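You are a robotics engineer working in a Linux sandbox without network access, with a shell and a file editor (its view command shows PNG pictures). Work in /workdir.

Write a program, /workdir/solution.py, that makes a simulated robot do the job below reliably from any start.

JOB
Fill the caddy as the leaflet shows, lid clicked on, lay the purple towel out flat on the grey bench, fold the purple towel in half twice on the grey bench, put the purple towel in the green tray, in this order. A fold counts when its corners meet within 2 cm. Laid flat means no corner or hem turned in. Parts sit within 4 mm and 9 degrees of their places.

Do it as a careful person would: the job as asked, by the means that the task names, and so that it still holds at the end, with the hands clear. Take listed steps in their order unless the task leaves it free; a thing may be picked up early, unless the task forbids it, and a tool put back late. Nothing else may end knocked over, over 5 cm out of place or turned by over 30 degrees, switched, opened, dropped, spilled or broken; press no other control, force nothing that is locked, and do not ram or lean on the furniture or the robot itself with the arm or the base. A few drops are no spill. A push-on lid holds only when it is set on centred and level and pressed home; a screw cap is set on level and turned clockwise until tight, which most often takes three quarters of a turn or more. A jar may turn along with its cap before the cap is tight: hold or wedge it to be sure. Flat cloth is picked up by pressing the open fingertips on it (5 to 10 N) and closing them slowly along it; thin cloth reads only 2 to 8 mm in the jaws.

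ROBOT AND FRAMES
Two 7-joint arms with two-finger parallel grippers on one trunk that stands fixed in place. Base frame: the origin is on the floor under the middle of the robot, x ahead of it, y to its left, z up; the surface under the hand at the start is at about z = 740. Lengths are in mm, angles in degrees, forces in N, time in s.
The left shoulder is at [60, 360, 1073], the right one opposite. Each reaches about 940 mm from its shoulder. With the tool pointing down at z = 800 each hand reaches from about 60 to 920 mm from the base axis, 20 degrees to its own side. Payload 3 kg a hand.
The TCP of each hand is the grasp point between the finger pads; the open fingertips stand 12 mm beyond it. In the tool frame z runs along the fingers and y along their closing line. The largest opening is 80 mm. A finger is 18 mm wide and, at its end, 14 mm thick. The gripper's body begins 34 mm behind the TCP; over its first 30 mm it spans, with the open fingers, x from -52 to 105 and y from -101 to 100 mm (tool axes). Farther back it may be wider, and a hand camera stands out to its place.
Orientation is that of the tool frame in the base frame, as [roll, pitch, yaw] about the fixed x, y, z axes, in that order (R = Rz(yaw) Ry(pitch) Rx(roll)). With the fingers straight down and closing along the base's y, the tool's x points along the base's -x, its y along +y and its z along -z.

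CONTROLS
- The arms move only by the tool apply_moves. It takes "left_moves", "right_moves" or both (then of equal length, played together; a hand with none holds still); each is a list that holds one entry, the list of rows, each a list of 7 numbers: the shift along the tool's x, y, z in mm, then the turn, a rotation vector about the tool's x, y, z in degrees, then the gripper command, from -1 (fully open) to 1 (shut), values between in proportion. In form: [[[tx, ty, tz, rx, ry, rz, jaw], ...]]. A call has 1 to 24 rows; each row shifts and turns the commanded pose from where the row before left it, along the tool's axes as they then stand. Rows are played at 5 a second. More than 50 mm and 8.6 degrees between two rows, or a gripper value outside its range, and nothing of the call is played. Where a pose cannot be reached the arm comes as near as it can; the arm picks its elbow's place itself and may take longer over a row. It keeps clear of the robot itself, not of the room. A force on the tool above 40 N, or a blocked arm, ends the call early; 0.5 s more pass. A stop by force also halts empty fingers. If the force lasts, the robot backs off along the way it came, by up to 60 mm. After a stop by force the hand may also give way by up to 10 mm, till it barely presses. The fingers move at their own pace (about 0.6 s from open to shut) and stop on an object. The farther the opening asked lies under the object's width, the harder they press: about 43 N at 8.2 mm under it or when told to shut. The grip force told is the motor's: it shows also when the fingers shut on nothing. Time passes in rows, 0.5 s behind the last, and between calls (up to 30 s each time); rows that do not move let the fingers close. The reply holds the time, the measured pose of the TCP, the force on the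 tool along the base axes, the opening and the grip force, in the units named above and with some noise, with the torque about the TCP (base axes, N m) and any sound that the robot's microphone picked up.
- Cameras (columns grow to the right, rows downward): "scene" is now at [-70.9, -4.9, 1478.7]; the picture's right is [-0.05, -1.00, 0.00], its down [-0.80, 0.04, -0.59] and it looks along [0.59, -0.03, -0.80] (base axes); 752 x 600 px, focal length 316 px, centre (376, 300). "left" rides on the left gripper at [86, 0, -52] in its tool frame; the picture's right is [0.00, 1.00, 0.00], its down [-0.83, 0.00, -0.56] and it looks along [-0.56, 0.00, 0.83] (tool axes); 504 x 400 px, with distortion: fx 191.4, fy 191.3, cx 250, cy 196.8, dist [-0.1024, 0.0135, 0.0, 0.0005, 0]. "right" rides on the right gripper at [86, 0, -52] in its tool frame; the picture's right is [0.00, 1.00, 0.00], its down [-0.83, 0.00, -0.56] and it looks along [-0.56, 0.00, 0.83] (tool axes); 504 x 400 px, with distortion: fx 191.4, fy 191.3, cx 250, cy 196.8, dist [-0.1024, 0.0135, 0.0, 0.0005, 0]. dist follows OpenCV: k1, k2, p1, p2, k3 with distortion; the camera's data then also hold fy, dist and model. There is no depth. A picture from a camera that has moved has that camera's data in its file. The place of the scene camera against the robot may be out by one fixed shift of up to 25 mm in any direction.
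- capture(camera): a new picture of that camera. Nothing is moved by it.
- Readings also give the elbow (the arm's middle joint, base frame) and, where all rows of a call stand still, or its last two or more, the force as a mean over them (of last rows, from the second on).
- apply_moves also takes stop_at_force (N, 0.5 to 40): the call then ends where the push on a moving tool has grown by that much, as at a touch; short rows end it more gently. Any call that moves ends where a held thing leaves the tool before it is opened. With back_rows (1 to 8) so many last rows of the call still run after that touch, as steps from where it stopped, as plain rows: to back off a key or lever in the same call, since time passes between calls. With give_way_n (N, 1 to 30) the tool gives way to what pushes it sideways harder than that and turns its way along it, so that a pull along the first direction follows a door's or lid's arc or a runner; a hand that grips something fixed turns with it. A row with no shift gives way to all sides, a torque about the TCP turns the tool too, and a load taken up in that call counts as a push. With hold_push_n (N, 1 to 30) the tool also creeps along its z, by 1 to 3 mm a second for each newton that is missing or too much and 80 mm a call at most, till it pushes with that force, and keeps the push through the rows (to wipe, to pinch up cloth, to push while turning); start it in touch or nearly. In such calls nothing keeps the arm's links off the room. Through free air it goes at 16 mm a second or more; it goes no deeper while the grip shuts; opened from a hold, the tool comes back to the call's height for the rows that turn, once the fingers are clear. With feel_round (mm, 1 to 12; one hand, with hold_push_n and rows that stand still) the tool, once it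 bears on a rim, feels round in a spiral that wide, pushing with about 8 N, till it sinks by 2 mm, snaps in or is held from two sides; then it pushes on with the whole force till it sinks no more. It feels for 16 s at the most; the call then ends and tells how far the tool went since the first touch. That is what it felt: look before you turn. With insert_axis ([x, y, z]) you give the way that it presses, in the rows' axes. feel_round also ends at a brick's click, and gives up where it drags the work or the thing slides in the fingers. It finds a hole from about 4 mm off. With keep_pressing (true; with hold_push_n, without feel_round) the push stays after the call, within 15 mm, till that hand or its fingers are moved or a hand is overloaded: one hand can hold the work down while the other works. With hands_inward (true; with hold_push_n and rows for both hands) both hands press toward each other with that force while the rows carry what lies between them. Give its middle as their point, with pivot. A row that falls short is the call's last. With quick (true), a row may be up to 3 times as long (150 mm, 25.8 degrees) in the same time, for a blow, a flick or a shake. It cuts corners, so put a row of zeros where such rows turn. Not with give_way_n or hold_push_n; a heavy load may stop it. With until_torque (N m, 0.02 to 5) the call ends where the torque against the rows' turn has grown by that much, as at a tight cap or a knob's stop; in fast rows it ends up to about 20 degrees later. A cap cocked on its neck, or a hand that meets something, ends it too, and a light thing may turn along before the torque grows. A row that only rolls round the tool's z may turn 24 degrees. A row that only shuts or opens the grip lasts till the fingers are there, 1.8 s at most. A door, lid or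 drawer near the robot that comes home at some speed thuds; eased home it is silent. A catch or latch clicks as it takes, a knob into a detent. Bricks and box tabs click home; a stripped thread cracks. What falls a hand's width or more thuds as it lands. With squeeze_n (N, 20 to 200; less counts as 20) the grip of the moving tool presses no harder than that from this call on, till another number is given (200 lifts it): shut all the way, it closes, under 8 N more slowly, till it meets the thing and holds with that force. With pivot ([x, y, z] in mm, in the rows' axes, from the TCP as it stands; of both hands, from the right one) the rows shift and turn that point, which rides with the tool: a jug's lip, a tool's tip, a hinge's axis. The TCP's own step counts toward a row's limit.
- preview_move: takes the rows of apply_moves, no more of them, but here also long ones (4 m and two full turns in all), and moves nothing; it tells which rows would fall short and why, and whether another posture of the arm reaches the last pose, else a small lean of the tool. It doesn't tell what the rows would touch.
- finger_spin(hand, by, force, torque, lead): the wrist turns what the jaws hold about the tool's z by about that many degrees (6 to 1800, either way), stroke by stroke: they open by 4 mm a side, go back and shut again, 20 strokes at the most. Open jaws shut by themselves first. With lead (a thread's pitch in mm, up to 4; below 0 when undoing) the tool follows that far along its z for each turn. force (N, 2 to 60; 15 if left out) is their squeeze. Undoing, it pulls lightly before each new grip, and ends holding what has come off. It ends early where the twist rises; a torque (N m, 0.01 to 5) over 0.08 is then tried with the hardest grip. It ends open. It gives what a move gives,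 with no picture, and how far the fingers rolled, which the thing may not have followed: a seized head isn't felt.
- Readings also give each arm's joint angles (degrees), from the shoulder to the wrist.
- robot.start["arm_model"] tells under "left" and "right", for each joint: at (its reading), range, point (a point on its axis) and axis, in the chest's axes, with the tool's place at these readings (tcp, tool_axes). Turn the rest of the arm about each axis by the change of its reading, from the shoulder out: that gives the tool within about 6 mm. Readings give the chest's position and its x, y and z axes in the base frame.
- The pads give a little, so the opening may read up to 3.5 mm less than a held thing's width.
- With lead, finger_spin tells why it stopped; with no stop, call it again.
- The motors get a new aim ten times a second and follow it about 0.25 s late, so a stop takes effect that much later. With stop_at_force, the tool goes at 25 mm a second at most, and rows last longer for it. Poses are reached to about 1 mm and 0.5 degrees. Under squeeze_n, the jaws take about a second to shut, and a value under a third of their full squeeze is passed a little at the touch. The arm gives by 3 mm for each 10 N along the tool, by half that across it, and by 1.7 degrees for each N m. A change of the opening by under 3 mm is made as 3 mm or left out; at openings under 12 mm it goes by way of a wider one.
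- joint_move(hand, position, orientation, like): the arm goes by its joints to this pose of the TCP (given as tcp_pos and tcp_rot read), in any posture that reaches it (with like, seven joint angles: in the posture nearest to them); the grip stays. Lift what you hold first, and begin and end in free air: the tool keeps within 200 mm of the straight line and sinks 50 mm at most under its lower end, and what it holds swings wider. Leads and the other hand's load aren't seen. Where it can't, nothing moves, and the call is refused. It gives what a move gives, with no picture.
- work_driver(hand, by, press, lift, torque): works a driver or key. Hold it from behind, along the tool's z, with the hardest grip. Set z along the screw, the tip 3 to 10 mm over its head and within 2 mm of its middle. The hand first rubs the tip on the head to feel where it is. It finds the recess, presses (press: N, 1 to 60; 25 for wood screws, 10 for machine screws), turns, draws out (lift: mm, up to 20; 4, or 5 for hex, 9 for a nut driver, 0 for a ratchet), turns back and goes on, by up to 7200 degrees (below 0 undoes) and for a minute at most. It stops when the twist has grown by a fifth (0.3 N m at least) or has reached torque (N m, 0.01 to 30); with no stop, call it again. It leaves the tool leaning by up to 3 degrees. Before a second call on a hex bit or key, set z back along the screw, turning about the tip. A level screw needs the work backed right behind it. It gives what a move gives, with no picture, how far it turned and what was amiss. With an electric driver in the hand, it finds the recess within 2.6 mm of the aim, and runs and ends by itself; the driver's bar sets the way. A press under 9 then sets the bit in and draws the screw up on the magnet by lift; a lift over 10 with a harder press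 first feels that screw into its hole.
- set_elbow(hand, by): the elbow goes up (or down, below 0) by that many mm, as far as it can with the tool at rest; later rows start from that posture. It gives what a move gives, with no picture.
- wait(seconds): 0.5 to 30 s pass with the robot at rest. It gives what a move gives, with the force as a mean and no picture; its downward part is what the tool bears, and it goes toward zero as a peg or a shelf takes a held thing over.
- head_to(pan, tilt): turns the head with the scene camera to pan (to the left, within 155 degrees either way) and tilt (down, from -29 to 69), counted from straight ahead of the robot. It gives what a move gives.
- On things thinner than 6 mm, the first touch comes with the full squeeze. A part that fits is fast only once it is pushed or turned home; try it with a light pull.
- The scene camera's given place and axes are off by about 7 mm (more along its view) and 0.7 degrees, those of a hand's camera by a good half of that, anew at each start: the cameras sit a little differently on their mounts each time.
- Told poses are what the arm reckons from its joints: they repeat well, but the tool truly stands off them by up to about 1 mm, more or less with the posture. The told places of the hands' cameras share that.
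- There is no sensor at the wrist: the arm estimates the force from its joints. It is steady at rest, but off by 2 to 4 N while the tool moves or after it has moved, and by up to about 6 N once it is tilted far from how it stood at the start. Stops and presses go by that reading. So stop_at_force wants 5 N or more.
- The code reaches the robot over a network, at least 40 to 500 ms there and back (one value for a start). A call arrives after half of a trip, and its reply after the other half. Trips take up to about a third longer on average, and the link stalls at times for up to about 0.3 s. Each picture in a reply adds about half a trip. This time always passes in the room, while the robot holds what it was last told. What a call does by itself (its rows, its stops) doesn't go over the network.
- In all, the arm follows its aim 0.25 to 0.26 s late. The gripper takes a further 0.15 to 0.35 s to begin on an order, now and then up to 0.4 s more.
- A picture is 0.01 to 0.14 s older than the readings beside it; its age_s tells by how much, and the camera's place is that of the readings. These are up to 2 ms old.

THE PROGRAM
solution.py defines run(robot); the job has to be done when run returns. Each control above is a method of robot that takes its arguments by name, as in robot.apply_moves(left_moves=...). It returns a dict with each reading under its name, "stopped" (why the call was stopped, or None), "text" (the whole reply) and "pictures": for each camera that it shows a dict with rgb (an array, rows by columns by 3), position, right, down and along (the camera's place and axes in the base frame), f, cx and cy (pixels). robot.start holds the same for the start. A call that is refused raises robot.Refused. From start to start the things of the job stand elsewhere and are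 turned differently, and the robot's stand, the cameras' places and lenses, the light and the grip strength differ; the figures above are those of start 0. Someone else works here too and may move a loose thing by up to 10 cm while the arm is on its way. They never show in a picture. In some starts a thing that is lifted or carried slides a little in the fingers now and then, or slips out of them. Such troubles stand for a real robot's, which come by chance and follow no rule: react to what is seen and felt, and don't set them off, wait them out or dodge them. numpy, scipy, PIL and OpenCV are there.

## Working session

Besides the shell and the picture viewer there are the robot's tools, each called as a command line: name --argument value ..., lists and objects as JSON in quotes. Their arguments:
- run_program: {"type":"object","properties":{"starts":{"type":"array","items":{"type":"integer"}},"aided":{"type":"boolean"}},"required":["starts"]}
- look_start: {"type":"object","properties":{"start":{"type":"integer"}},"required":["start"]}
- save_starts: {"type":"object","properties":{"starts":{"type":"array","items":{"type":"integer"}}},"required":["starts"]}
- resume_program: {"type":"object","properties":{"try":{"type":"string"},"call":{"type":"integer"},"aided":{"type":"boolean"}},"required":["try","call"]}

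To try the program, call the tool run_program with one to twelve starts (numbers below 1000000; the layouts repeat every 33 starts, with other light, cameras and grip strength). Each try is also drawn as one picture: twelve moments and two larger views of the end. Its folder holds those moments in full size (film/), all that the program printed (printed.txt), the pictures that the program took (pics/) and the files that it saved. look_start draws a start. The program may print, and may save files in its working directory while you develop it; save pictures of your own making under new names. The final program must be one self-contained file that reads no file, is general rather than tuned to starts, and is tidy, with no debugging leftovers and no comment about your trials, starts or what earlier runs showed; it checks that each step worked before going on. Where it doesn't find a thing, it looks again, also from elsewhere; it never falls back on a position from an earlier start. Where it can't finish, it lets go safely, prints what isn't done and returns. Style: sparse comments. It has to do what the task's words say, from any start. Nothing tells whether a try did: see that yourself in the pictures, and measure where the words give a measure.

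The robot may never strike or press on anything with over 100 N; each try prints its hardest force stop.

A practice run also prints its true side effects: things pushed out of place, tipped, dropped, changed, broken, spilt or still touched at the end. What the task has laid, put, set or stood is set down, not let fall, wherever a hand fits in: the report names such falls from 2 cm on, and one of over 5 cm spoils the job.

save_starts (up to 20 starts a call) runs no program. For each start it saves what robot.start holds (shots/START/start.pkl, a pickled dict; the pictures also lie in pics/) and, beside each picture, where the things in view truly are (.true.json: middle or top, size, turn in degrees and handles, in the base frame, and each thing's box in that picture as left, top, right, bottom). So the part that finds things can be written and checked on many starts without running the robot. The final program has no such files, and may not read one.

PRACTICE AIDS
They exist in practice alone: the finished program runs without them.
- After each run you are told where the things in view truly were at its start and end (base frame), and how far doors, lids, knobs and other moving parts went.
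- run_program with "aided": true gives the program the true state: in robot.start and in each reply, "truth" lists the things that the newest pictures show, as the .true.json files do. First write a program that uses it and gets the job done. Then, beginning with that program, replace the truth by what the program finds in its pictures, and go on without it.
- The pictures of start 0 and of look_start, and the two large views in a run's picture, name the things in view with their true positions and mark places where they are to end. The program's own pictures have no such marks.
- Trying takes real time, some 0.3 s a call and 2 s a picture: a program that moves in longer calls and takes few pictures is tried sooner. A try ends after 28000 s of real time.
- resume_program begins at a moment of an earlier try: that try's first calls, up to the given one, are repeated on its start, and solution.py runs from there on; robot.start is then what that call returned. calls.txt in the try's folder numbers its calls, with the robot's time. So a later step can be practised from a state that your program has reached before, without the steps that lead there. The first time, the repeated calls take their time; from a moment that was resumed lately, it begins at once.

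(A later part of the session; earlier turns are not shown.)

```bash
cd /workdir; python3 sum.py 089 2>&1 | cut -c1-250 | head -150
```

```text
== 089_start333 
  looks {'jar': 4}
   #20 NOT THERE
   #20 MISSED jar
   #22 CLOSE jar False 0.00 err [-12.5 -26.1   0.1] tilt 0.0/0 true miss [-201.   -16.   -16.5]
   #26 NOTE candidates jar [([337.0, -297.0, 765.0], 0), ([662.0, -18.0, 762.0], 93)] ([337.0, -297.0, 765.0], 0)
   #92 NOTE withdraw block carry
   #95 NOTE slid block 0.64/0.89 [ 0.6 -0.3  1.4] [1.3 0.1 0.7]
   #148 NOTE slid stick 0.69/0.84 [-0.9  0.6  0.3] [-0.5  0.8 -0.5]
   #180 NOTE slid file 0.50/0.76 [-1.9  0.6  0.2] [ 0.  -0.1  1.2]
   #232 NOTE slid pen 0.68/0.84 [-6.   0.8 -3.6] [-0.8 -0.2  0.6]
   #234 NOTE slid pen 0.34/0.76 [ 1.6 -1.3  0.5] [ 6.5 -0.5  3.7]
   #243 NOTE lower_in pen put_in True tries 3 [-1.9 -0.5  1.5]
   #254 END t=373 jar [0,1,0] t0; lid [0,1,0] t0; block [1,1,0] t0 y-1; bottle [1,1,0] t0 y-1; stick [-2,2,0] t4; file [0,1,0] t0 y0; brush [0,0,2] t0; pen [0,0,0] t0
   #280 [340,280] y1 b7 a1.00 | FLAT 1.0 8.0
   #291 CLEAR fold_across right 5
   #298 [174,284] y2 b8 a0.52 sq1.2 true2.9 | STRIP right [-12,-2] left [-5,-4] z[3,6] w[170,170] ledges[0,0] side[0,0] 0.52 19.0
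   #310 [174,152] y1 b9 a0.27 | PACK B[-14,-3] C[-12,-8] D[-10,8] z[3,6,21,23] spread 16 0.27 35.0
   #326 [172,148] y-21 b8 a0.26 | PACK B[-11,-1] C[-10,-8] D[-10,12] z[7,11,25,30] spread 20 0.27 34.0
   gaps ['[4.3, 4.9]', '[4.6, 4.6]', '[13.2]', '[10.0]'] 
== 089_start334 
   #59 NOTE slid lid 0.39/0.56 [-0.2  0.9 -0.4] [-0.1  0.   0.5]
   #85 block pick_up apply  ! stopped in row 2 (right hand): the held thing left the tool
   #87 NOTE slid block 0.47/0.77 [-0.8 -0.5 -0.2] [-0.3 -0.1 -0.3]
   #109 NOTE slid bottle 0.38/0.52 [-0.8  0.1 -0.7] [-0.3  0.2 -0.4]
   #201 NOTE slid pen 0.62/0.79 [-1.8  0.6 -1.7] [-1.4 -0.2 -0.3]
   #203 NOTE slid pen 0.36/0.63 [-5.9 -0.6 -4.5] [ 0.4 -1.1  0.4]
   #240 NOTE lower_in pen put_in False tries 7 [ 1.3  0.3 27.8]
   #299 NOTE lower_in pen put_in False tries 14 [ 2.5  1.  27.9]
   #338 NOTE lower_in pen put_in True tries 10 [-5.1  0.1  2.5]
   #349 END t=660 jar [1,1,0] t0; lid [1,1,0] t0; block [0,0,0] t0 y0; bottle [1,1,0] t0 y0; stick [-1,-1,0] t2; file [0,0,0] t0 y0; brush [0,0,2] t0; pen [0,1,0] t0
   #375 [338,278] y1 b8 a0.99 | FLAT 1.0 7.0
   #393 [174,284] y1 b9 a0.51 sq0.3 true1.7 | STRIP right [-11,-5] left [-4,-5] z[6,7] w[170,169] ledges[0,0] side[0,0] 0.52 16.0
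   #405 [171,150] y1 b9 a0.26 | PACK B[-11,-4] C[-9,-8] D[-8,8] z[3,7,19,23] spread 16 0.27 32.0
   #420 [175,151] y3 b11 a0.27 | PACK B[-9,-3] C[-8,-8] D[-10,13] z[7,12,26,29] spread 20 0.27 34.0
   gaps ['[4.4, 4.4]', '[4.4, 4.4]', '[11.2]', '[9.5]'] 
== 089_start335 
  looks {'block': 3, 'brush': 4, 'bottle': 3}
   #98 block carry joint     REFUSED joint_move it found no way there; nothing moved
   #98 block carry joint     REFUSED joint_move it found no way there; nothing moved
   #98 block carry joint     REFUSED joint_move it found no way there; nothing moved
   #117 NOTE lower_in block put_in True tries 4 [ 2.3 -0.1  0.6]
   #143 NOTE lower_in bottle put_in True tries 2 [-0.8  0.3 -0.8]
   #148 CLOSE bottle False 0.37 err [ 0.7  0.7 -0.2] tilt 0.3/0 yaw -1.2 true miss [1. 0. 0.]
   #152 NOTE candidates bottle [([540.0, -240.0, 797.0], 0)] ([539.0, -241.0, 797.0], 0)
   #202 NOTE withdraw file carry
   #204 file carry apply  ! the right forearm leant on something, up to 53 N
   #204 file carry apply  ! stopped in row 2 (right hand): the arm was blocked (forearm on something outside)
   #258 NOTE lower_in brush put_in False tries 7 [-3.7  0.3 16.1]
   #321 NOTE lower_in brush put_in False tries 14 [-4.9 -0.4 16. ]
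   #449 NOTE lower_in brush put_in False tries 28 [ 2.9  1.6 15.2]
   #513 END t=832 jar [0,0,0] t0; lid [0,0,0] t0; block [0,0,0] t0 y0; bottle [1,0,0] t0 y1; stick [0,2,0] t2; file [3,0,0] t3 y0; brush [0,-1,2] t0; pen [0,-1,0] t0
   #529 CRASH File "solution.py", line 333, in move | reply = self.call("apply_moves", **rows, **options) | File "solution.py", line 1960, in _capped | if self.state['t'] > CAP: raise Cap('time cap') | <run_path>.Cap: time cap
   gaps [] 
== 089_start337 
   #54 NOTE slid lid 0.36/0.71 [-0.6  0.9 -0.5] [-0.5 -0.2  0.2]
   #78 block pick_up apply  ! stopped in row 2 (right hand): the held thing left the tool
   #80 NOTE slid block 0.63/0.82 [-0.1  0.4  0.6] [1.2 0.8 0.7]
   #193 NOTE lower_in brush put_in True tries 2 [ 0.7 -0.1  0. ]
   #213 NOTE slid pen 0.53/0.78 [-7.4 -0.6 -6. ] [-0.5 -1.5 -0.4]
   #239 NOTE lower_in pen put_in False tries 7 [-3.2  0.6 27.6]
   #304 NOTE lower_in pen put_in False tries 14 [-4.6  0.1 27.6]
   #411 NOTE lower_in pen put_in True tries 22 [-6.8  0.3  2.5]
   #422 END t=833 jar [-1,0,0] t0; lid [-1,0,0] t0; block [0,1,0] t0 y0; bottle [0,0,0] t0 y0; stick [-1,-3,0] t5; file [2,0,0] t3 y0; brush [0,0,2] t0; pen [0,1,0] t0
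   #434 CRASH File "solution.py", line 333, in move | reply = self.call("apply_moves", **rows, **options) | File "solution.py", line 1960, in _capped | if self.state['t'] > CAP: raise Cap('time cap') | <run_path>.Cap: time cap
   gaps [] 
== 089_start338 
  looks {'brush': 1}
   #53 NOTE slid lid 0.21/0.56 [-0.7  0.1 -1. ] [0.3 0.2 0.9]
   #81 NOTE slid block 0.46/0.82 [0.1 0.7 0.9] [ 0.5 -0.2  1.3]
   #129 NOTE lower_in bottle put_in True tries 4 [-1.8 -0.  -0.2]
   #177 NOTE withdraw file carry
   #179 file carry apply  ! the right forearm leant on something, up to 22 N
   #179 file carry apply  ! stopped in row 2 (right hand): the arm was blocked (forearm on something outside)
   #180 file carry joint  ! the right forearm leant on something, up to 22 N
   gaps [] 
== 089_start344 
   #52 NOTE slid lid 0.12/0.43 [-0.9 -0.  -1.2] [-0.   0.4  0.5]
   #82 NOTE slid block 0.44/0.87 [0.3 0.7 0.8] [ 0.9 -0.   0.6]
   #99 NOTE lower_in block put_in True tries 3 [-0.9  0.1 -0.2]
   #120 NOTE slid bottle 0.28/0.47 [-0.3  0.9 -0.6] [ 1.   0.8 -0.4]
   #198 NOTE slid brush 0.20/0.37 [-0.6  1.  -1. ] [ 0.6  1.2 -3.1]
   #228 NOTE slid pen 0.38/0.74 [-3.3 -0.9 -2.2] [-0.4 -1.6  0.8]
   #242 END t=352 jar [1,0,0] t0; lid [1,0,0] t0; block [0,1,0] t0 y0; bottle [0,1,0] t0 y-1; stick [0,-2,0] t2; file [0,0,0] t0 y1; brush [0,0,2] t0; pen [2,2,0] t3
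   #269 [340,279] y2 b8 a0.99 | FLAT 1.0 7.0
   #280 CLEAR fold_across right 8
   #287 [175,291] y0 b10 a0.52 sq0.5 true0.2 | STRIP right [-16,-8] left [-22,-8] z[3,3] w[168,171] ledges[0,0] side[0,0] 0.52 19.0
   #299 [177,152] y2 b10 a0.27 | PACK B[-16,-6] C[-15,-11] D[5,3] z[3,3,19,20] spread 25 0.27 44.0
   #314 [177,151] y12 b9 a0.27 | PACK B[-17,-5] C[-17,-10] D[-3,12] z[7,7,23,24] spread 26 0.27 44.0
   gaps ['[4.2, 4.2]', '[4.6, 4.2]', '[8.4]', '[9.5]'] 
== 089_start346 
   #26 NOTE slid jar 0.13/0.28 [0. 0. 0.] [1.5 0.  1. ]
   #76 NOTE slid block 0.60/0.90 [-0.3 -0.8  0.9] [-0.7 -0.4  0.7]
   #155 NOTE withdraw file carry
   #202 NOTE slid pen 0.38/0.55 [-3.4 -0.7 -2.3] [-1.2 -0.5 -0.5]
   #216 END t=344 jar [0,0,0] t0; lid [0,0,0] t0; block [0,1,0] t0 y0; bottle [0,1,0] t0 y0; stick [-1,3,0] t3; file [2,0,0] t3 y0; brush [1,0,2] t0; pen [1,1,0] t0
   #243 [340,279] y-1 b7 a1.00 | FLAT 1.0 8.0
   gaps ['[4.8, 4.8]'] 
== 089_start348 
   #56 NOTE slid lid 0.59/0.76 [-0.3 -0.4 -0.6] [ 0.4 -0.1  0.2]
   #88 NOTE slid block 0.55/0.89 [-0.5  0.1  0.2] [-0.3  0.3  0.3]
   #123 NOTE slid bottle 0.23/0.38 [0.9 0.6 2.3] [-0.1  0.3 -0.5]
   #145 NOTE withdraw stick carry
   #147 stick carry apply  ! the right forearm leant on something, up to 27 N
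   #147 stick carry apply  ! stopped in row 2 (right hand): the arm was blocked (forearm on something outside)
   #148 stick carry joint  ! the right forearm leant on something, up to 9 N
   #224 NOTE slid pen 0.51/0.69 [-4.6  0.  -4. ] [-0.6 -0.2 -0.2]
   #244 NOTE lower_in pen put_in True tries 5 [-1.3 -0.5  2. ]
   #255 END t=388 jar [0,1,0] t0; lid [0,1,0] t0; block [0,0,0] t0 y0; bottle [0,0,0] t0 y0; stick [-1,-2,0] t3; file [0,0,0] t0 y0; brush [0,-1,2] t0; pen [1,2,0] t2
   #281 [338,279] y2 b8 a0.99 | FLAT 1.0 7.0
   #292 CLEAR fold_across right 12
   #299 [169,293] y1 b14 a0.51 sq1.0 true0.4 | STRIP right [10,-16] left [-6,-17] z[3,9] w[164,167] ledges[0,0] side[8,6] 0.52 17.0
   #311 [173,154] y3 b10 a0.27 | PACK B[8,-17] C[1,-16] D[4,-9] z[3,5,14,21] spread 19 0.28 31.0
   #327 [172,149] y18 b7 a0.26 | PACK B[8,-15] C[-1,-19] D[0,-12] z[7,11,20,26] spread 19 0.27 43.0
   gaps ['[4.3, 4.2]', '[4.2, 4.3]', '[6.8]', '[8.8]'] 
== 089_start351 
  looks {'block': 1}
   #56 lid carry joint     REFUSED joint_move it found no way there; nothing moved
   #58 lid carry joint     REFUSED joint_move it found no way there; nothing moved
   #60 lid carry joint     REFUSED joint_move it found no way there; nothing moved
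   #60 lid carry joint     REFUSED joint_move it found no way there; nothing moved
   #60 lid carry joint     REFUSED joint_move it found no way there; nothing moved
   #60 lid carry joint     REFUSED joint_move it found no way there; nothing moved
   #61 NOTE slid lid 0.07/0.36 [0.2 0.  0.4] [-1.  -0.6  0.1]
   #87 block pick_up apply  ! stopped in row 2 (right hand): the held thing left the tool
   #115 NOTE lower_in block put_in False tries 7 [ 2.1  1.3 15.8]
   #116 NOTE slid block 0.54/0.78 [-1.7  0.2 -1.4] [-1.1  0.  -1. ]
   #174 NOTE lower_in block put_in False tries 14 [ 0.1 -1.2 16.1]
   #175 NOTE slid block 0.51/0.72 [-1.  -0.1 -1.3] [-0.  -0.6 -1.3]
   gaps [] 
== 089_start353 
   #29 NOTE slid jar 0.17/0.33 [-1.   0.   3.6] [-2.  -0.2  0.4]
   #78 NOTE slid block 0.38/0.71 [-0.5  0.4 -0.1] [-0.8 -0.3  0.1]
   #128 NOTE withdraw stick carry
   #130 stick carry apply  ! the right forearm leant on something, up to 25 N
   #130 stick carry apply  ! stopped in row 2 (right hand): the arm was blocked
   #131 stick carry joint  ! the right forearm leant on something, up to 8 N
   #212 NOTE slid pen 0.47/0.71 [-2.4 -0.7 -1.6] [-1.9 -0.7 -0.6]
   #228 END t=322 jar [0,0,0] t0; lid [0,0,0] t0; block [-1,0,0] t0 y0; bottle [0,1,0] t0 y0; stick [0,2,0] t2; file [3,1,0] t3 y0; brush [0,0,2] t0; pen [1,0,0] t0
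   #255 [339,279] y-1 b6 a1.00 | FLAT 1.0 7.0
   gaps ['[4.5, 4.5]'] 
== 089_start355 
   #41 NOTE lower_in jar put_in True tries 3 [ 1.4 -0.1 -0.1]
   #84 NOTE slid block 0.55/0.79 [-0.5 -0.6  0.6] [ 0.  -0.5 -0.3]
   #109 NOTE slid bottle 0.35/0.51 [-0.6  0.6 -0.5] [ 1.5  0.  -1. ]
   #138 NOTE slid stick 0.42/0.89 [-0.7  0.9  0.2] [-0.1  0.1 -0.7]
   #210 NOTE slid pen 0.61/0.84 [-2.5 -0.7 -2.3] [ 0.7 -0.7 -0.7]
   #216 NOTE lower_in pen put_in True tries 2 [-1.7  0.   1.8]
   #227 END t=349 jar [0,1,0] t0; lid [0,1,0] t0; block [0,0,0] t0 y0; bottle [0,1,0] t0 y-1; stick [0,3,0] t3; file [3,0,0] t3 y0; brush [1,0,2] t0; pen [0,1,0] t0
   #254 [339,278] y0 b7 a0.99 | FLAT 1.0 7.0
```

```bash
cd /workdir; python3 sum.py 089_start355,089_start356 2>&1 | cut -c1-250 | tail -32; for s in 333 334 337 344 346 348 353 355 356; do echo == $s; grep -E "INHAND pen|slid pen|lower_in pen" runs/089_start$s/out.txt | cut -c1-150; done
```

```text
== 089_start355 
   #41 NOTE lower_in jar put_in True tries 3 [ 1.4 -0.1 -0.1]
   #84 NOTE slid block 0.55/0.79 [-0.5 -0.6  0.6] [ 0.  -0.5 -0.3]
   #109 NOTE slid bottle 0.35/0.51 [-0.6  0.6 -0.5] [ 1.5  0.  -1. ]
   #138 NOTE slid stick 0.42/0.89 [-0.7  0.9  0.2] [-0.1  0.1 -0.7]
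   #210 NOTE slid pen 0.61/0.84 [-2.5 -0.7 -2.3] [ 0.7 -0.7 -0.7]
   #216 NOTE lower_in pen put_in True tries 2 [-1.7  0.   1.8]
   #227 END t=349 jar [0,1,0] t0; lid [0,1,0] t0; block [0,0,0] t0 y0; bottle [0,1,0] t0 y-1; stick [0,3,0] t3; file [3,0,0] t3 y0; brush [1,0,2] t0; pen [0,1,0] t0
   #254 [339,278] y0 b7 a0.99 | FLAT 1.0 7.0
   #272 [173,284] y0 b9 a0.51 sq0.7 true0.2 | STRIP right [-15,-4] left [-19,-5] z[3,3] w[167,169] ledges[0,0] side[0,0] 0.52 19.0
   #284 [175,151] y4 b16 a0.27 | PACK B[-15,-3] C[-11,-12] D[2,7] z[3,3,16,22] spread 23 0.27 45.0
   #299 [179,156] y-16 b18 a0.28 | PACK B[-17,-2] C[-13,-11] D[-3,12] z[7,7,20,26] spread 24 0.27 46.0
   gaps ['[4.2, 4.5]', '[4.2, 4.2]', '[10.6]', '[9.5]'] 
== 089_start356 
   #53 NOTE slid lid 0.17/0.60 [-0.7  0.3 -0.9] [-0.3 -0.3 -0.1]
   #89 NOTE slid block 0.29/0.62 [ 2.1 -0.2  3.6] [1.7 0.2 5.6]
   #119 NOTE lower_in block put_in False tries 7 [ 2.1 -0.1 16. ]
   #120 NOTE slid block 0.22/0.50 [-2.4  0.  -0.7] [-1.1  0.4  1.5]
   #168 NOTE withdraw stick carry
   #252 NOTE slid pen 0.62/0.85 [-4.5 -0.5 -4.1] [-0.7 -0.8 -0.5]
   #283 NOTE lower_in pen put_in False tries 7 [ 2.4  0.1 28. ]
   #290 NOTE lower_in pen put_in True tries 2 [-1.4 -0.1  3.1]
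   #301 END t=596 jar [1,1,0] t0; lid [1,1,0] t0; block [1,-1,0] t0 y0; bottle [1,-1,0] t0 y0; stick [-1,-2,0] t2; file [3,0,0] t3 y0; brush [1,-1,2] t0; pen [2,3,0] t3
   #328 [339,279] y1 b5 a1.00 | FLAT 1.0 7.0
   #346 [175,286] y-1 b9 a0.52 sq-0.2 true-1.6 | STRIP right [-16,-5] left [-27,-5] z[3,3] w[167,172] ledges[0,0] side[0,0] 0.52 19.0
   #358 [179,151] y1 b12 a0.27 | PACK B[-16,-5] C[-16,-13] D[9,4] z[3,3,19,22] spread 30 0.27 43.0
   #374 [183,158] y3 b11 a0.29 | PACK B[-17,-3] C[-18,-11] D[0,11] z[7,7,24,28] spread 28 0.27 46.0
   gaps ['[4.5, 4.5]', '[4.5, 4.8]', '[9.2]', '[9.5]'] 
== 333
>> INHAND pen 0.68/0.84 foot [-7.2  1.5 -3.9] turn [-0.2 -1.3 -2.3]
>> NOTE slid pen 0.68/0.84 [-6.   0.8 -3.6] [-0.8 -0.2  0.6]
>> INHAND pen 0.34/0.76 foot [ 1.4 -2.   0.5] turn [-0.  -0.2  3.1]
>> NOTE slid pen 0.34/0.76 [ 1.6 -1.3  0.5] [ 6.5 -0.5  3.7]
>> NOTE lower_in pen put_in True tries 3 [-1.9 -0.5  1.5]
== 334
>> INHAND pen 0.62/0.79 foot [-2.   0.8 -1.7] turn [-0.  -0.2 -0.6]
>> NOTE slid pen 0.62/0.79 [-1.8  0.6 -1.7] [-1.4 -0.2 -0.3]
>> INHAND pen 0.36/0.63 foot [-7.3 -0.9 -5.1] turn [ 0.  -1.6  0.8]
>> NOTE slid pen 0.36/0.63 [-5.9 -0.6 -4.5] [ 0.4 -1.1  0.4]
>> NOTE lower_in pen put_in False tries 7 [ 1.3  0.3 27.8]
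>> INHAND pen 0.56/0.58 foot [ 0. -0.  0.] turn [ 0. -0.  0.]
>> NOTE lower_in pen put_in False tries 14 [ 2.5  1.  27.9]
>> INHAND pen 0.52/0.63 foot [ 0. -0.  0.] turn [ 0. -0.  0.]
>> NOTE lower_in pen put_in True tries 10 [-5.1  0.1  2.5]
== 337
>> INHAND pen 0.82/0.85 foot [-0.  1.  0.] turn [ 0.2 -0.   0. ]
>> INHAND pen 0.53/0.78 foot [-9.2 -1.5 -6.8] turn [ 0.1 -2.   2. ]
>> NOTE slid pen 0.53/0.78 [-7.4 -0.6 -6. ] [-0.5 -1.5 -0.4]
>> NOTE lower_in pen put_in False tries 7 [-3.2  0.6 27.6]
>> INHAND pen 0.52/0.63 foot [ 0. -0. -0.] turn [0. 0. 0.]
>> NOTE lower_in pen put_in False tries 14 [-4.6  0.1 27.6]
>> INHAND pen 0.47/0.56 foot [ 0. -0.  0.] turn [0. 0. 0.]
>> NOTE lower_in pen put_in True tries 22 [-6.8  0.3  2.5]
== 344
>> INHAND pen 0.77/0.89 foot [-0.   0.2 -0. ] turn [ 0.5 -0.   0. ]
>> INHAND pen 0.38/0.74 foot [-3.9 -1.1 -2.3] turn [ 0.  -0.6  0.6]
>> NOTE slid pen 0.38/0.74 [-3.3 -0.9 -2.2] [-0.4 -1.6  0.8]
>> LOW lower_in pen put_in True tries 1 [-0.5  0.2  1.7]
== 346
>> INHAND pen 0.73/0.84 foot [0.  0.3 0. ] turn [ 0.1 -0.   0. ]
>> INHAND pen 0.38/0.55 foot [-4.6 -0.6 -2.8] turn [-0.  -1.3 -0.3]
>> NOTE slid pen 0.38/0.55 [-3.4 -0.7 -2.3] [-1.2 -0.5 -0.5]
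>> LOW lower_in pen put_in True tries 1 [-0.4 -0.1  0.9]
== 348
>> INHAND pen 0.89/0.88 foot [ 0.   0.7 -0. ] turn [-0.7 -0.  -0. ]
>> INHAND pen 0.51/0.69 foot [-5.4 -0.2 -4.3] turn [ 0.  -0.9  0.6]
>> NOTE slid pen 0.51/0.69 [-4.6  0.  -4. ] [-0.6 -0.2 -0.2]
>> NOTE lower_in pen put_in True tries 5 [-1.3 -0.5  2. ]
== 353
>> INHAND pen 0.77/0.80 foot [ 0. -0. -0.] turn [0.2 0.  0. ]
>> INHAND pen 0.47/0.71 foot [-3.6 -1.5 -2. ] turn [ 0.1 -1.3  1.7]
>> NOTE slid pen 0.47/0.71 [-2.4 -0.7 -1.6] [-1.9 -0.7 -0.6]
>> LOW lower_in pen put_in True tries 1 [-0.5  0.   0.4]
== 355
>> INHAND pen 0.83/0.87 foot [-0.   0.6 -0. ] turn [ 0.4 -0.   0. ]
>> INHAND pen 0.61/0.84 foot [-3.2 -0.9 -2.5] turn [ 0.1 -0.7  0.5]
>> NOTE slid pen 0.61/0.84 [-2.5 -0.7 -2.3] [ 0.7 -0.7 -0.7]
>> NOTE lower_in pen put_in True tries 2 [-1.7  0.   1.8]
== 356
>> INHAND pen 0.74/0.88 foot [-0.  -0.1 -0. ] turn [ 0.7 -0.   0. ]
>> INHAND pen 0.62/0.85 foot [-5.9 -0.6 -4.4] turn [ 0.  -1.4  0.3]
>> NOTE slid pen 0.62/0.85 [-4.5 -0.5 -4.1] [-0.7 -0.8 -0.5]
>> NOTE lower_in pen put_in False tries 7 [ 2.4  0.1 28. ]
>> INHAND pen 0.65/0.76 foot [0. 0. 0.] turn [-0.  0. -0.]
>> NOTE lower_in pen put_in True tries 2 [-1.4 -0.1  3.1]
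```

```bash
cd /workdir; for p in 335:19[89],20[0-8] 338:17[3-9],18[0-3] 348:14[1-9],15[01] 353:12[4-9],13[0-4]; do s=${p%%:*}; r=${p#*:}; echo == $s; grep -E -A1 "^#(${r/,/|}) " runs/089_start$s/out.txt | grep -v '^--' | grep -v INHAND | cut -c1-190; done
```

```text
== 335
#198 file pick_up apply  t=284.7  | r p[316.2, -274.2, 885.8] f[0, 1, 1] gap 29.1 gf 0 q[30, -23, -15, 172, -5, 41, 21] e-403 real 1230
     live [[460,60,743],[557,-28,746],[390,-109,743],[326,146,743]] 782.0
#199 file pick_up apply  t=285.8  | r p[316.4, -274.2, 885.9] f[0, 1, 1] gap 29.1 gf 0 q[30, -23, -15, 172, -5, 41, 21] e-403 real 1232
     live [[460,60,743],[557,-28,746],[390,-109,743],[326,146,743]] 782.0
#200 file pick_up apply {'stop_at_force': 8} t=288.3  | r p[316.8, -274.9, 845.7] f[0, 1, 1] gap 29.1 gf 0 q[32, -12, -16, 172, -2, 30, 18] e-375 real 1236
     live [[460,60,743],[557,-28,746],[390,-109,743],[326,146,743]] 782.0
#201 file pick_up apply  t=290.1  | r p[316.8, -274.8, 845.8] f[0, 1, 3] gap 14.3 gf 39 q[32, -12, -16, 172, -2, 30, 18] e-375 real 1240
     live [[460,60,743],[557,-28,746],[390,-109,743],[326,146,743]] 782.0
#202 file pick_up apply  t=291.6  | r p[315.8, -274.9, 890.8] f[0, 1, -1] gap 14.3 gf 39 q[29, -24, -14, 172, -5, 42, 20] e-404 real 1246
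     live [[460,60,743],[557,-28,746],[390,-109,743],[326,146,743]] 782.0
#204 file carry apply  t=296.9 STOP | r p[314.3, -275.4, 952.6] f[0, 2, 1] gap 14.3 gf 39 q[25, -36, -9, 169, -4, 56, 20] e-422 real 1264
   ! the right forearm leant on something, up to 53 N
#205 file carry joint  t=299.4  | r p[480.4, -270.4, 1052.8] f[0, 2, 1] gap 14.3 gf 39 q[12, -19, 0, 142, 0, 57, 12] e-364 real 1271
     live [[460,60,743],[557,-28,746],[390,-109,743],[326,146,743]] 782.0
#206 file carry apply  t=302.4  | r p[590.6, -174.5, 891.6] f[0, 1, -1] gap 14.3 gf 39 q[15, 23, 3, 113, 4, 57, 16] e-304 real 1280
     live [[460,60,743],[557,-28,746],[390,-109,743],[326,146,743]] 782.0
#208 file put_in apply  t=304.4  | r p[587.5, -175.4, 875.9] f[0, 1, 2] gap 14.3 gf 39 q[15, 24, 3, 114, 4, 55, 16] e-303 real 1288
     live [[460,60,743],[557,-28,746],[390,-109,743],[326,146,743]] 782.0
== 338
#174 file pick_up apply  t=226.1  | r p[315.9, -274.5, 886.4] f[0, -1, -1] gap 29.1 gf 0 q[27, -22, -12, 172, -3, 41, 19] e-396 real 426
     live [[460,60,743],[557,-28,746],[390,-109,743],[325,146,743]] 782.0
#175 file pick_up apply {'stop_at_force': 8} t=228.2  | r p[315.8, -274.5, 846.3] f[-1, -1, 1] gap 29.1 gf 0 q[29, -13, -13, 172, 0, 30, 16] e-372 real 428
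     live [[460,60,743],[557,-28,746],[390,-109,743],[325,146,743]] 782.0
#176 file pick_up apply  t=229.6  | r p[315.8, -274.5, 846.1] f[0, 0, 1] gap 14.2 gf 38 q[29, -13, -13, 172, 0, 30, 16] e-372 real 432
     live [[460,60,743],[557,-28,746],[390,-109,743],[325,146,743]] 782.0
#177 file pick_up apply  t=230.7  | r p[315.2, -274.8, 890.9] f[1, -2, -2] gap 14.2 gf 38 q[27, -24, -12, 172, -3, 42, 19] e-399 real 434
     live [[460,60,743],[557,-28,746],[390,-109,743],[325,146,743]] 782.0
#179 file carry apply  t=234.1 STOP | r p[315.9, -273.1, 966.2] f[-1, -2, 1] gap 14.2 gf 38 q[26, -38, -10, 168, -4, 59, 20] e-430 real 444
   ! the right forearm leant on something, up to 22 N
#180 file carry joint  t=235.6  | r p[479.9, -270.1, 1053.5] f[-2, -2, 1] gap 14.2 gf 38 q[12, -19, 0, 142, 0, 57, 12] e-365 real 448
   ! the right forearm leant on something, up to 22 N
#181 file carry apply  t=238.2  | r p[588.1, -173.8, 893.3] f[2, -2, 0] gap 14.2 gf 38 q[15, 22, 4, 114, 3, 58, 16] e-304 real 454
     live [[460,60,743],[557,-28,746],[390,-109,743],[325,146,743]] 782.0
#183 file put_in apply  t=239.2  | r p[587.1, -174.2, 877.8] f[0, -2, 0] gap 14.2 gf 38 q[15, 24, 4, 114, 3, 56, 16] e-303 real 458
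     live [[460,60,743],[557,-28,746],[390,-109,743],[325,146,743]] 782.0
== 348
#141 stick pick_up apply  t=202.5  | r p[314.6, -310.8, 886.7] f[0, -2, -1] gap 16.3 gf 0 q[33, -22, -14, 171, -35, 50, -26] e-399 real 365
     live [[460,60,743],[557,-28,746],[390,-109,743],[325,146,743]] 782.0
#142 stick pick_up apply  t=203.3  | r p[315.1, -310.3, 886.7] f[-1, -1, 0] gap 16.3 gf 0 q[33, -22, -14, 171, -35, 49, -26] e-399 real 367
     live [[460,60,743],[557,-28,746],[390,-109,743],[325,146,743]] 782.0
#143 stick pick_up apply {'stop_at_force': 8} t=205.2  | r p[314.5, -309.8, 855.8] f[-1, -2, 0] gap 16.3 gf 0 q[32, -14, -14, 171, -38, 42, -22] e-376 real 370
     live [[460,60,743],[557,-28,746],[390,-109,743],[325,146,743]] 782.0
#144 stick pick_up apply  t=206.8  | r p[314.7, -309.9, 855.9] f[0, -2, 0] gap 4.0 gf 44 q[32, -14, -14, 171, -38, 42, -22] e-376 real 373
     live [[460,60,743],[557,-28,746],[390,-109,743],[325,146,743]] 782.0
#145 stick pick_up apply  t=208.1  | r p[314.2, -310.0, 900.5] f[-1, -1, -2] gap 4.0 gf 44 q[33, -25, -13, 171, -34, 53, -28] e-408 real 376
     live [[460,60,743],[557,-28,746],[390,-109,743],[325,146,743]] 782.0
#147 stick carry apply  t=211.4 STOP | r p[314.7, -310.2, 942.4] f[-2, -2, 0] gap 4.0 gf 44 q[34, -33, -12, 169, -30, 62, -31] e-431 real 385
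   ! the right forearm leant on something, up to 27 N
#148 stick carry joint  t=213.3  | r p[480.2, -270.3, 1052.8] f[1, -1, 0] gap 4.0 gf 44 q[12, -19, 0, 142, 0, 57, 12] e-365 real 389
   ! the right forearm leant on something, up to 9 N
#149 stick carry apply  t=218.5  | r p[588.3, -223.8, 902.5] f[0, 1, -2] gap 4.0 gf 44 q[16, 11, -2, 136, -42, 23, -96] e-322 real 399
     live [[460,60,743],[557,-28,746],[390,-109,743],[325,146,743]] 782.0
#151 stick put_in apply  t=219.7  | r p[585.9, -222.9, 885.4] f[1, 1, -2] gap 4.0 gf 44 q[17, 13, -3, 136, -46, 21, -94] e-319 real 403
     live [[460,60,743],[557,-28,746],[390,-109,743],[325,146,743]] 782.0
== 353
#124 stick pick_up apply  t=157.2  | r p[313.6, -311.1, 886.9] f[1, -1, 1] gap 15.4 gf 0 q[27, -22, -7, 172, -32, 48, -28] e-387 real 284
     live [[460,60,743],[557,-28,746],[390,-109,743],[326,146,743]] 782.0
#125 stick pick_up apply  t=157.9  | r p[314.0, -310.9, 887.0] f[0, -1, 1] gap 15.4 gf 0 q[27, -22, -7, 172, -33, 48, -28] e-387 real 286
     live [[460,60,743],[557,-28,746],[390,-109,743],[326,146,743]] 782.0
#126 stick pick_up apply {'stop_at_force': 8} t=159.8  | r p[314.1, -310.8, 856.2] f[0, -1, 1] gap 15.4 gf 0 q[25, -14, -6, 172, -37, 41, -24] e-368 real 288
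     live [[460,60,743],[557,-28,746],[390,-109,743],[326,146,743]] 782.0
#127 stick pick_up apply  t=161.2  | r p[314.1, -310.7, 856.2] f[0, -1, 0] gap 4.5 gf 28 q[25, -14, -6, 172, -37, 41, -24] e-368 real 291
     live [[460,60,743],[557,-28,746],[390,-109,743],[326,146,743]] 782.0
#128 stick pick_up apply  t=162.4  | r p[314.1, -310.9, 900.8] f[-1, -2, 0] gap 4.5 gf 28 q[27, -25, -6, 172, -31, 51, -30] e-396 real 293
     live [[460,60,743],[557,-28,746],[390,-109,743],[326,146,743]] 782.0
#130 stick carry apply  t=165.8 STOP | r p[314.2, -310.9, 964.7] f[0, 0, 1] gap 4.5 gf 28 q[30, -38, -7, 169, -27, 65, -35] e-433 real 302
   ! the right forearm leant on something, up to 25 N
#131 stick carry joint  t=167.7  | r p[479.9, -270.1, 1052.9] f[0, 0, 0] gap 4.5 gf 28 q[12, -19, 0, 142, 0, 57, 12] e-364 real 307
   ! the right forearm leant on something, up to 8 N
#132 stick carry apply  t=170.1  | r p[585.5, -223.5, 902.5] f[1, 0, 1] gap 4.5 gf 28 q[14, 24, 1, 110, -1, 69, 1] e-311 real 311
     live [[460,60,743],[557,-28,746],[390,-109,743],[326,146,743]] 782.0
#134 stick put_in apply  t=171.1  | r p[585.0, -223.6, 886.1] f[2, -1, 2] gap 4.5 gf 28 q[14, 25, 1, 110, -1, 67, 1] e-309 real 314
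     live [[460,60,743],[557,-28,746],[390,-109,743],[326,146,743]] 782.0
```

```bash
cd /workdir; grep -E -B3 -A2 "REFUSED" runs/089_start351/out.txt runs/089_start335/out.txt | grep -v "live \[" | cut -d/ -f3 | cut -c9-200; cat dev/jm.py; sed -n 52,64p runs/089_start351/calls.txt | cut -c1-250
```

```text
#56 lid carry joint  t=80.2  | r p[481.0, -64.4, 985.4] f[-1, -1, 1] gap 41.4 gf 38 q[-15, -8, 56, 150, 33, 4, 46] e-295 real 135
   REFUSED joint_move it found no way there; nothing moved
#57 lid carry apply  t=82.7  | r p[387.9, -212.7, 849.5] f[0, -1, 2] gap 41.4 gf 38 q[-54, -38, 100, 157, 20, 34, 101] e-148 real 141
#58 lid carry joint  t=85.1  | r p[471.7, -69.3, 981.8] f[1, 0, 1] gap 41.4 gf 38 q[-10, -9, 51, 150, 39, 8, 39] e-297 real 146
   REFUSED joint_move it found no way there; nothing moved
#59 lid carry apply  t=87.6  | r p[387.6, -212.0, 964.8] f[-1, -1, 1] gap 41.4 gf 38 q[-31, -43, 70, 155, 14, 53, 96] e-192 real 152
#60 lid carry joint  t=89.8  | r p[468.4, -77.5, 997.4] f[0, -1, 2] gap 41.4 gf 38 q[5, -11, 33, 150, 35, 18, 38] e-315 real 157
   REFUSED joint_move it found no way there; nothing moved
   REFUSED joint_move it found no way there; nothing moved
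   REFUSED joint_move it found no way there; nothing moved
   REFUSED joint_move it found no way there; nothing moved
#61 lid carry apply  t=94.4  | r p[535.7, -179.4, 825.1] f[1, 1, 1] gap 41.4 gf 38 q[32, 26, 3, 143, 53, -22, -20] e-244 real 169

#98 block carry joint  t=143.6  | r p[568.4, -358.6, 985.4] f[0, 2, 0] gap 55.4 gf 9 q[-56, -8, 62, 155, 22, -9, 31] e-316 real 252
   REFUSED joint_move it found no way there; nothing moved
   REFUSED joint_move it found no way there; nothing moved
   REFUSED joint_move it found no way there; nothing moved
#99 block carry joint  t=147.8  | r p[537.0, -332.6, 893.9] f[-1, 2, 1] gap 55.4 gf 10 q[16, 6, -3, 151, 54, -2, -14] e-334 real 264
import sys; sys.path.insert(0,'/workdir/dev')
from off import *
import re
rows=[]; ref=[]
for d in sorted(glob.glob('/workdir/runs/0[3-9]*')):
    try: L=open(d+'/out.txt').read().split('\n')
    except: continue
    last={}; tl=0
    for l in L:
        if 'REFUSED joint' in l and 'r' in last: ref.append((d[14:],*last['r']))
        m=re.match(r'#(\d+) (.*?) t=([\d.]+)',l)
        if not m: continue
        t=float(m.group(3))
        for h,p,q in re.findall(r'\| (\w) p(\[.*?\]) .*?q(\[.*?\])',l):
            p,q=np.array(eval(p)),np.array(eval(q))
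            if ' joint' in m.group(2) and h in last and h=='r' and 'STOP' not in l: rows.append((d[14:],int(m.group(1)),t-tl,last[h][0],last[h][1],p,q))
            last[h]=(p,q)
        tl=t
dq=np.array([np.abs(r[6]-r[4]) for r in rows]); T=np.array([r[2] for r in rows]); dp=np.array([norm(r[5]-r[3]) for r in rows])
from scipy.optimize import least_squares
def model(x): return x[0]+np.maximum((dq*np.abs(x[1:8])).max(1),dp*x[8])
x=least_squares(lambda x:model(x)-T,[1]+[.02]*7+[.005],loss='cauchy',f_scale=.2).x; print(len(rows),x*1000)
e=T-model(x); print(np.percentile(e,[5,25,50,75,90,95,99]))
sh=np.array([60,-360])
for i in np.argsort(-e)[:22]: r=rows[i]; print(r[0],r[1],'%.1f +%.1f'%(r[2],e[i]),'reach %d z%d -> %d z%d'%(norm(r[3][:2]-sh),r[3][2],norm(r[5][:2]-sh),r[5][2]),r[4].tolist(),r[6].tolist())
print('refused from'); seen=set()
for d,p,q in ref:
    k=(d,tuple(q//12))
    if k not in seen: seen.add(k); print(d,'reach %d z%d'%(norm(p[:2]-sh),p[2]),q.tolist())
pickle.dump((rows,e,ref),open('/tmp/jm.pkl','wb'))sed: can't read runs/089_start351/calls.txt: No such file or directory
```

```bash
cd /workdir; grep -E "^#(5[0-9]|6[0-2]) |PLAN lid" runs/089_start351/out.txt | cut -c1-170; echo; grep -E "^#(9[0-9]|100) |PLAN block" runs/089_start335/out.txt | cut -c1-170; grep -E "joint_move" runs/089_start335/calls.txt | sed -n 3,12p | cut -c1-260
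```

```text
>> PLAN lid 8 ('-76/-29', '0/-29', 42, array([ 0. ,  0. , 16.9]))
#50 lid pick_up apply  t=71.5  | r p[388.1, -212.7, 791.0] f[1, 0, -1] gap 53.6 gf 0 q[-69, -41, 118, 154, 27, 26, 100] e-114 real 117
#52 lid pick_up apply {'stop_at_force': 8} t=73.7  | r p[387.7, -211.9, 765.2] f[-2, -1, 0] gap 53.6 gf 0 q[-74, -43, 125, 153, 30, 23, 100] e-100 real 121
#53 lid pick_up apply  t=75.6  | r p[387.7, -211.9, 765.3] f[-2, -1, 0] gap 41.4 gf 38 q[-75, -43, 125, 153, 29, 23, 100] e-101 real 125
#54 lid pick_up apply  t=76.7  | r p[387.5, -212.2, 787.2] f[-1, 0, 1] gap 41.4 gf 38 q[-69, -41, 119, 154, 28, 26, 100] e-111 real 127
#55 lid carry apply  t=77.7  | r p[388.2, -212.2, 804.8] f[-1, 0, 0] gap 41.4 gf 38 q[-66, -40, 114, 155, 25, 28, 100] e-121 real 130
#56 lid carry joint  t=80.2  | r p[481.0, -64.4, 985.4] f[-1, -1, 1] gap 41.4 gf 38 q[-15, -8, 56, 150, 33, 4, 46] e-295 real 135
#57 lid carry apply  t=82.7  | r p[387.9, -212.7, 849.5] f[0, -1, 2] gap 41.4 gf 38 q[-54, -38, 100, 157, 20, 34, 101] e-148 real 141
#58 lid carry joint  t=85.1  | r p[471.7, -69.3, 981.8] f[1, 0, 1] gap 41.4 gf 38 q[-10, -9, 51, 150, 39, 8, 39] e-297 real 146
#59 lid carry apply  t=87.6  | r p[387.6, -212.0, 964.8] f[-1, -1, 1] gap 41.4 gf 38 q[-31, -43, 70, 155, 14, 53, 96] e-192 real 152
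#60 lid carry joint  t=89.8  | r p[468.4, -77.5, 997.4] f[0, -1, 2] gap 41.4 gf 38 q[5, -11, 33, 150, 35, 18, 38] e-315 real 157
#61 lid carry apply  t=94.4  | r p[535.7, -179.4, 825.1] f[1, 1, 1] gap 41.4 gf 38 q[32, 26, 3, 143, 53, -22, -20] e-244 real 169

>> PLAN block 95 ('-91/-29', '0/-30', 70, array([ 0. ,  0. , 30.4]))
>> PLAN block 88 ('-91/-29', '-90/-29', 70, array([ 0. ,  0. , 30.4]))
>> PLAN block 50 ('-91/-29', '0/-30', 70, array([ 0. ,  0. , 30.4]))
>> PLAN block 55 ('-91/-29', '120/-29', 70, array([ 0. ,  0. , 30.4]))
#90 block pick_up joint  t=130.9  | r p[531.2, -393.8, 917.7] f[-1, 1, 0] gap 80.1 gf 0 q[-21, -1, 16, 151, -12, 17, -7] e-364 real 230
#91 block pick_up joint  t=133.3  | r p[541.0, -422.0, 964.6] f[0, 1, 1] gap 80.1 gf 0 q[-75, -20, 74, 153, 6, 12, 34] e-253 real 233
#92 block pick_up joint  t=135.6  | r p[436.7, -506.6, 793.9] f[0, 1, 1] gap 80.1 gf 0 q[-121, -40, 124, 156, 28, 6, 72] e-191 real 237
#94 block pick_up apply {'stop_at_force': 8} t=137.6  | r p[436.8, -506.8, 770.6] f[1, 1, 1] gap 80.1 gf 0 q[-127, -42, 130, 154, 28, 2, 73] e-197 real 240
#95 block pick_up apply  t=139.1  | r p[436.7, -506.1, 771.6] f[0, 2, 4] gap 55.4 gf 10 q[-127, -42, 130, 154, 28, 3, 73] e-196 real 243
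#96 block pick_up apply  t=140.1  | r p[437.1, -507.1, 792.0] f[0, 0, 0] gap 55.4 gf 9 q[-122, -40, 125, 155, 28, 5, 72] e-191 real 245
#97 block carry apply  t=141.1  | r p[436.8, -506.7, 818.1] f[1, 1, -1] gap 55.4 gf 9 q[-114, -38, 117, 157, 27, 9, 71] e-185 real 247
#98 block carry joint  t=143.6  | r p[568.4, -358.6, 985.4] f[0, 2, 0] gap 55.4 gf 9 q[-56, -8, 62, 155, 22, -9, 31] e-316 real 252
#99 block carry joint  t=147.8  | r p[537.0, -332.6, 893.9] f[-1, 2, 1] gap 55.4 gf 10 q[16, 6, -3, 151, 54, -2, -14] e-334 real 264
#100 block carry joint  t=151.1  | r p[538.6, -311.9, 918.2] f[-1, 1, 1] gap 55.4 gf 9 q[90, 16, -71, 146, 90, 4, -64] e-244 real 271
72 101.9 s joint_move
73 104.5 s joint_move
86 124.9 s joint_move
90 130.9 s joint_move
91 133.3 s joint_move
92 135.6 s joint_move
98 143.6 s joint_move
99 147.8 s joint_move
100 151.1 s joint_move
121 176.9 s joint_move
```

```bash
cd /workdir; cat dev/off.py | sed -n 6,40p; grep -hE "INHAND pen" runs/0[3-8][0-8]*/out.txt | tail -30 | cut -c1-120; ls dev
```

```text
def pose_of(rd,h): return Pose(rd[h+'_tcp_pos'],Rotation.from_euler('xyz',rd[h+'_tcp_rot'],degrees=True).as_matrix())
def load(d):
    L=pickle.load(open(d+'/log.pkl','rb')); hands={h:types.SimpleNamespace(mount=np.zeros(6),casts=[],name=h) for h in('left','right')}; out=[]
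    for tag,cam,rep,rd in L:
        if cam=='scene': continue
        v=View(rep['pictures'][cam],hands[cam],pose_of(rd,cam),rd[cam+'_finger_gap']); v.tag=tag; v.cam=cam; v.rd=rd; v.truth={t['name']:t for t in rep.get('truth',[]) if 'centre' in t}; out.append(v)
    return out
def start_views(s):
    st=pickle.load(open('/workdir/shots/%d/start.pkl'%s,'rb'))
    return [View(st['pictures'][h],types.SimpleNamespace(mount=np.zeros(6),casts=[],name=h),pose_of(st,h),80) for h in('left','right')]
TRUTH=pickle.load(open('/workdir/truth.pkl','rb'))
def runs(p): return sorted(glob.glob('/workdir/runs/%s*'%p),key=lambda s:int(s.split('start')[1]))
def bgr(v): return np.clip(v.rgb[...,::-1],0,255).astype(np.uint8).copy()
def tile(ims,cols,sc=1,name='/workdir/pics/a.png'):
    h=max(i.shape[0] for i in ims); w=max(i.shape[1] for i in ims)
    ims=[cv2.copyMakeBorder(i,0,h-i.shape[0],0,w-i.shape[1],0) for i in ims]
    while len(ims)%cols: ims.append(ims[0]*0)
    im=np.vstack([np.hstack(ims[i:i+cols]) for i in range(0,len(ims),cols)])
    cv2.imwrite(name,cv2.resize(im,None,fx=sc,fy=sc,interpolation=cv2.INTER_AREA if sc<1 else cv2.INTER_CUBIC))
np.set_printoptions(precision=1,suppress=True,linewidth=200)
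>> INHAND pen 0.85 foot [-1.4  1.  -2.1] turn [-0.3 -0.4 -0.1]
>> INHAND pen 0.74 foot [-1.6  0.1  0.8] turn [ 0.2 -1.6  0. ]
>> INHAND pen 0.67 foot [-1.9  0.9 -1.2] turn [-0.2 -0.6 -0.1]
>> INHAND pen 0.77 foot [-1.6 -1.2  0.1] turn [ 0.5 -0.9  0.1]
>> INHAND pen 0.81 foot [-1.4  0.4 -0.9] turn [ 0.2 -0.4  0. ]
>> INHAND pen 0.70 foot [-1.2 -1.  -0.1] turn [ 0.2 -0.6  0.1]
>> INHAND pen 0.85 foot [-1.1  0.1 -1.3] turn [-0.1 -0.3 -0. ]
>> INHAND pen 0.64 foot [-2.5 -0.2 -1.5] turn [ 0.  -0.9  0. ]
>> INHAND pen 0.93 foot [ 0.3  0.2 -1.5] turn [ 0.4  1.  -0.1]
>> INHAND pen 0.86 foot [-0.8 -0.6 -0.1] turn [ 0.3 -0.5 -0.1]
>> INHAND pen 0.75 foot [-1.1  0.4 -0.9] turn [-0.3 -0.1 -0.1]
>> INHAND pen 0.60 foot [-2.9 -0.2 -1.3] turn [-0.1 -1.2 -0. ]
>> INHAND pen 0.90 foot [-0.9  0.1 -1. ] turn [-0.2  0.  -0. ]
>> INHAND pen 0.84 foot [-2.5 -1.  -0.3] turn [ 0.3 -1.1  0.1]
>> INHAND pen 0.88/0.91 foot [-0.  -0.3 -0. ] turn [ 0.8 -0.  -0. ]
>> INHAND pen 0.75/0.89 foot [ 0. -0. -0.] turn [ 0.  0. -0.]
>> INHAND pen 0.66/0.72 foot [-0.   0.5 -0. ] turn [ 0.1 -0.   0. ]
>> INHAND pen 0.49/0.73 foot [-9.5  0.1 -3. ] turn [-0.  -6.7 -0.1]
>> INHAND pen 0.62/0.74 foot [-0. -0. -0.] turn [ 0. -0.  0.]
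>> INHAND pen 0.73/0.76 foot [ 0.   0.7 -0. ] turn [-0.5 -0.  -0. ]
>> INHAND pen 0.44/0.66 foot [-11.5   0.   -4.1] turn [ 0.  -6.   0.2]
>> INHAND pen 0.49/0.79 foot [ 2.1 -1.6 -0.3] turn [-0.   1.5  1.4]
>> INHAND pen 0.63/0.65 foot [-0.  0.  0.] turn [-0. -0. -0.]
>> INHAND pen 0.73/0.76 foot [-0.   0.8  0. ] turn [ 0. -0.  0.]
>> INHAND pen 0.37/0.90 foot [-4.  -2.3 -3.7] turn [ 0.2 -2.8  2.6]
>> INHAND pen 0.72/0.88 foot [-0.5  0.7 -1.6] turn [-0.2 -0.1 -1.7]
>> INHAND pen 0.57/0.84 foot [-7.5 -0.6 -2.6] turn [ 0.1 -4.6  0.9]
>> INHAND pen 0.81/0.84 foot [-0. -0. -0.] turn [0. 0. 0.]
>> INHAND pen 0.69/0.71 foot [-0.  -0.3 -0. ] turn [ 0. -0. -0.]
>> INHAND pen 0.49/0.61 foot [-0.  0. -0.] turn [-0. -0. -0.]
60_filling_v1.txt
70_towel_v1.txt
70_towel_v2.txt
70_towel_v3.txt
aid.py
an1.py
b1.py
b2.py
b3.py
b4.py
b5.py
c0.py
c1.py
cal1.py
cam.py
cap.py
col.py
col2.py
e1.py
e2.py
e3.py
e4.py
ends.py
f1.py
f2.py
felt.py
g1.py
guard.py
h1.py
hg.py
hooks.py
jm.py
k1.py
k2.py
kin.py
l1.py
lab.py
last.py
ledge.py
lg.py
lib0.py
lib1.py
lv.py
m1.py
m2.py
m3.py
m4.py
mock.py
mont.py
mounts.pkl
names.py
o1.py
o2.py
o3.py
o4.py
o5.py
off.py
ov.py
ov1.py
ov2.py
p1.py
p2.py
patch_b.py
pin1.py
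pk.py
pv.py
q1.py
q2.py
s1.py
seq.py
sh2.py
shapes.py
show.py
sim.py
sl.py
sl2.py
st.py
sub.py
t1.py
t2.py
t3.py
t4.py
t5.py
th.py
tv.py
tw.py
tw2.py
v1.py
v2.py
v3.py
v4.py
v5.py
v6.py
v7.py
v8.py
vars.py
w1.py
w2.py
w3.py
w4.py
wr.py
x1.py
x10.py
x11.py
x12.py
x13.py
x14.py
x2.py
x3.py
x4.py
x5.py
x6.py
x7.py
x8.py
x9.py
xc.py
xq.py
```

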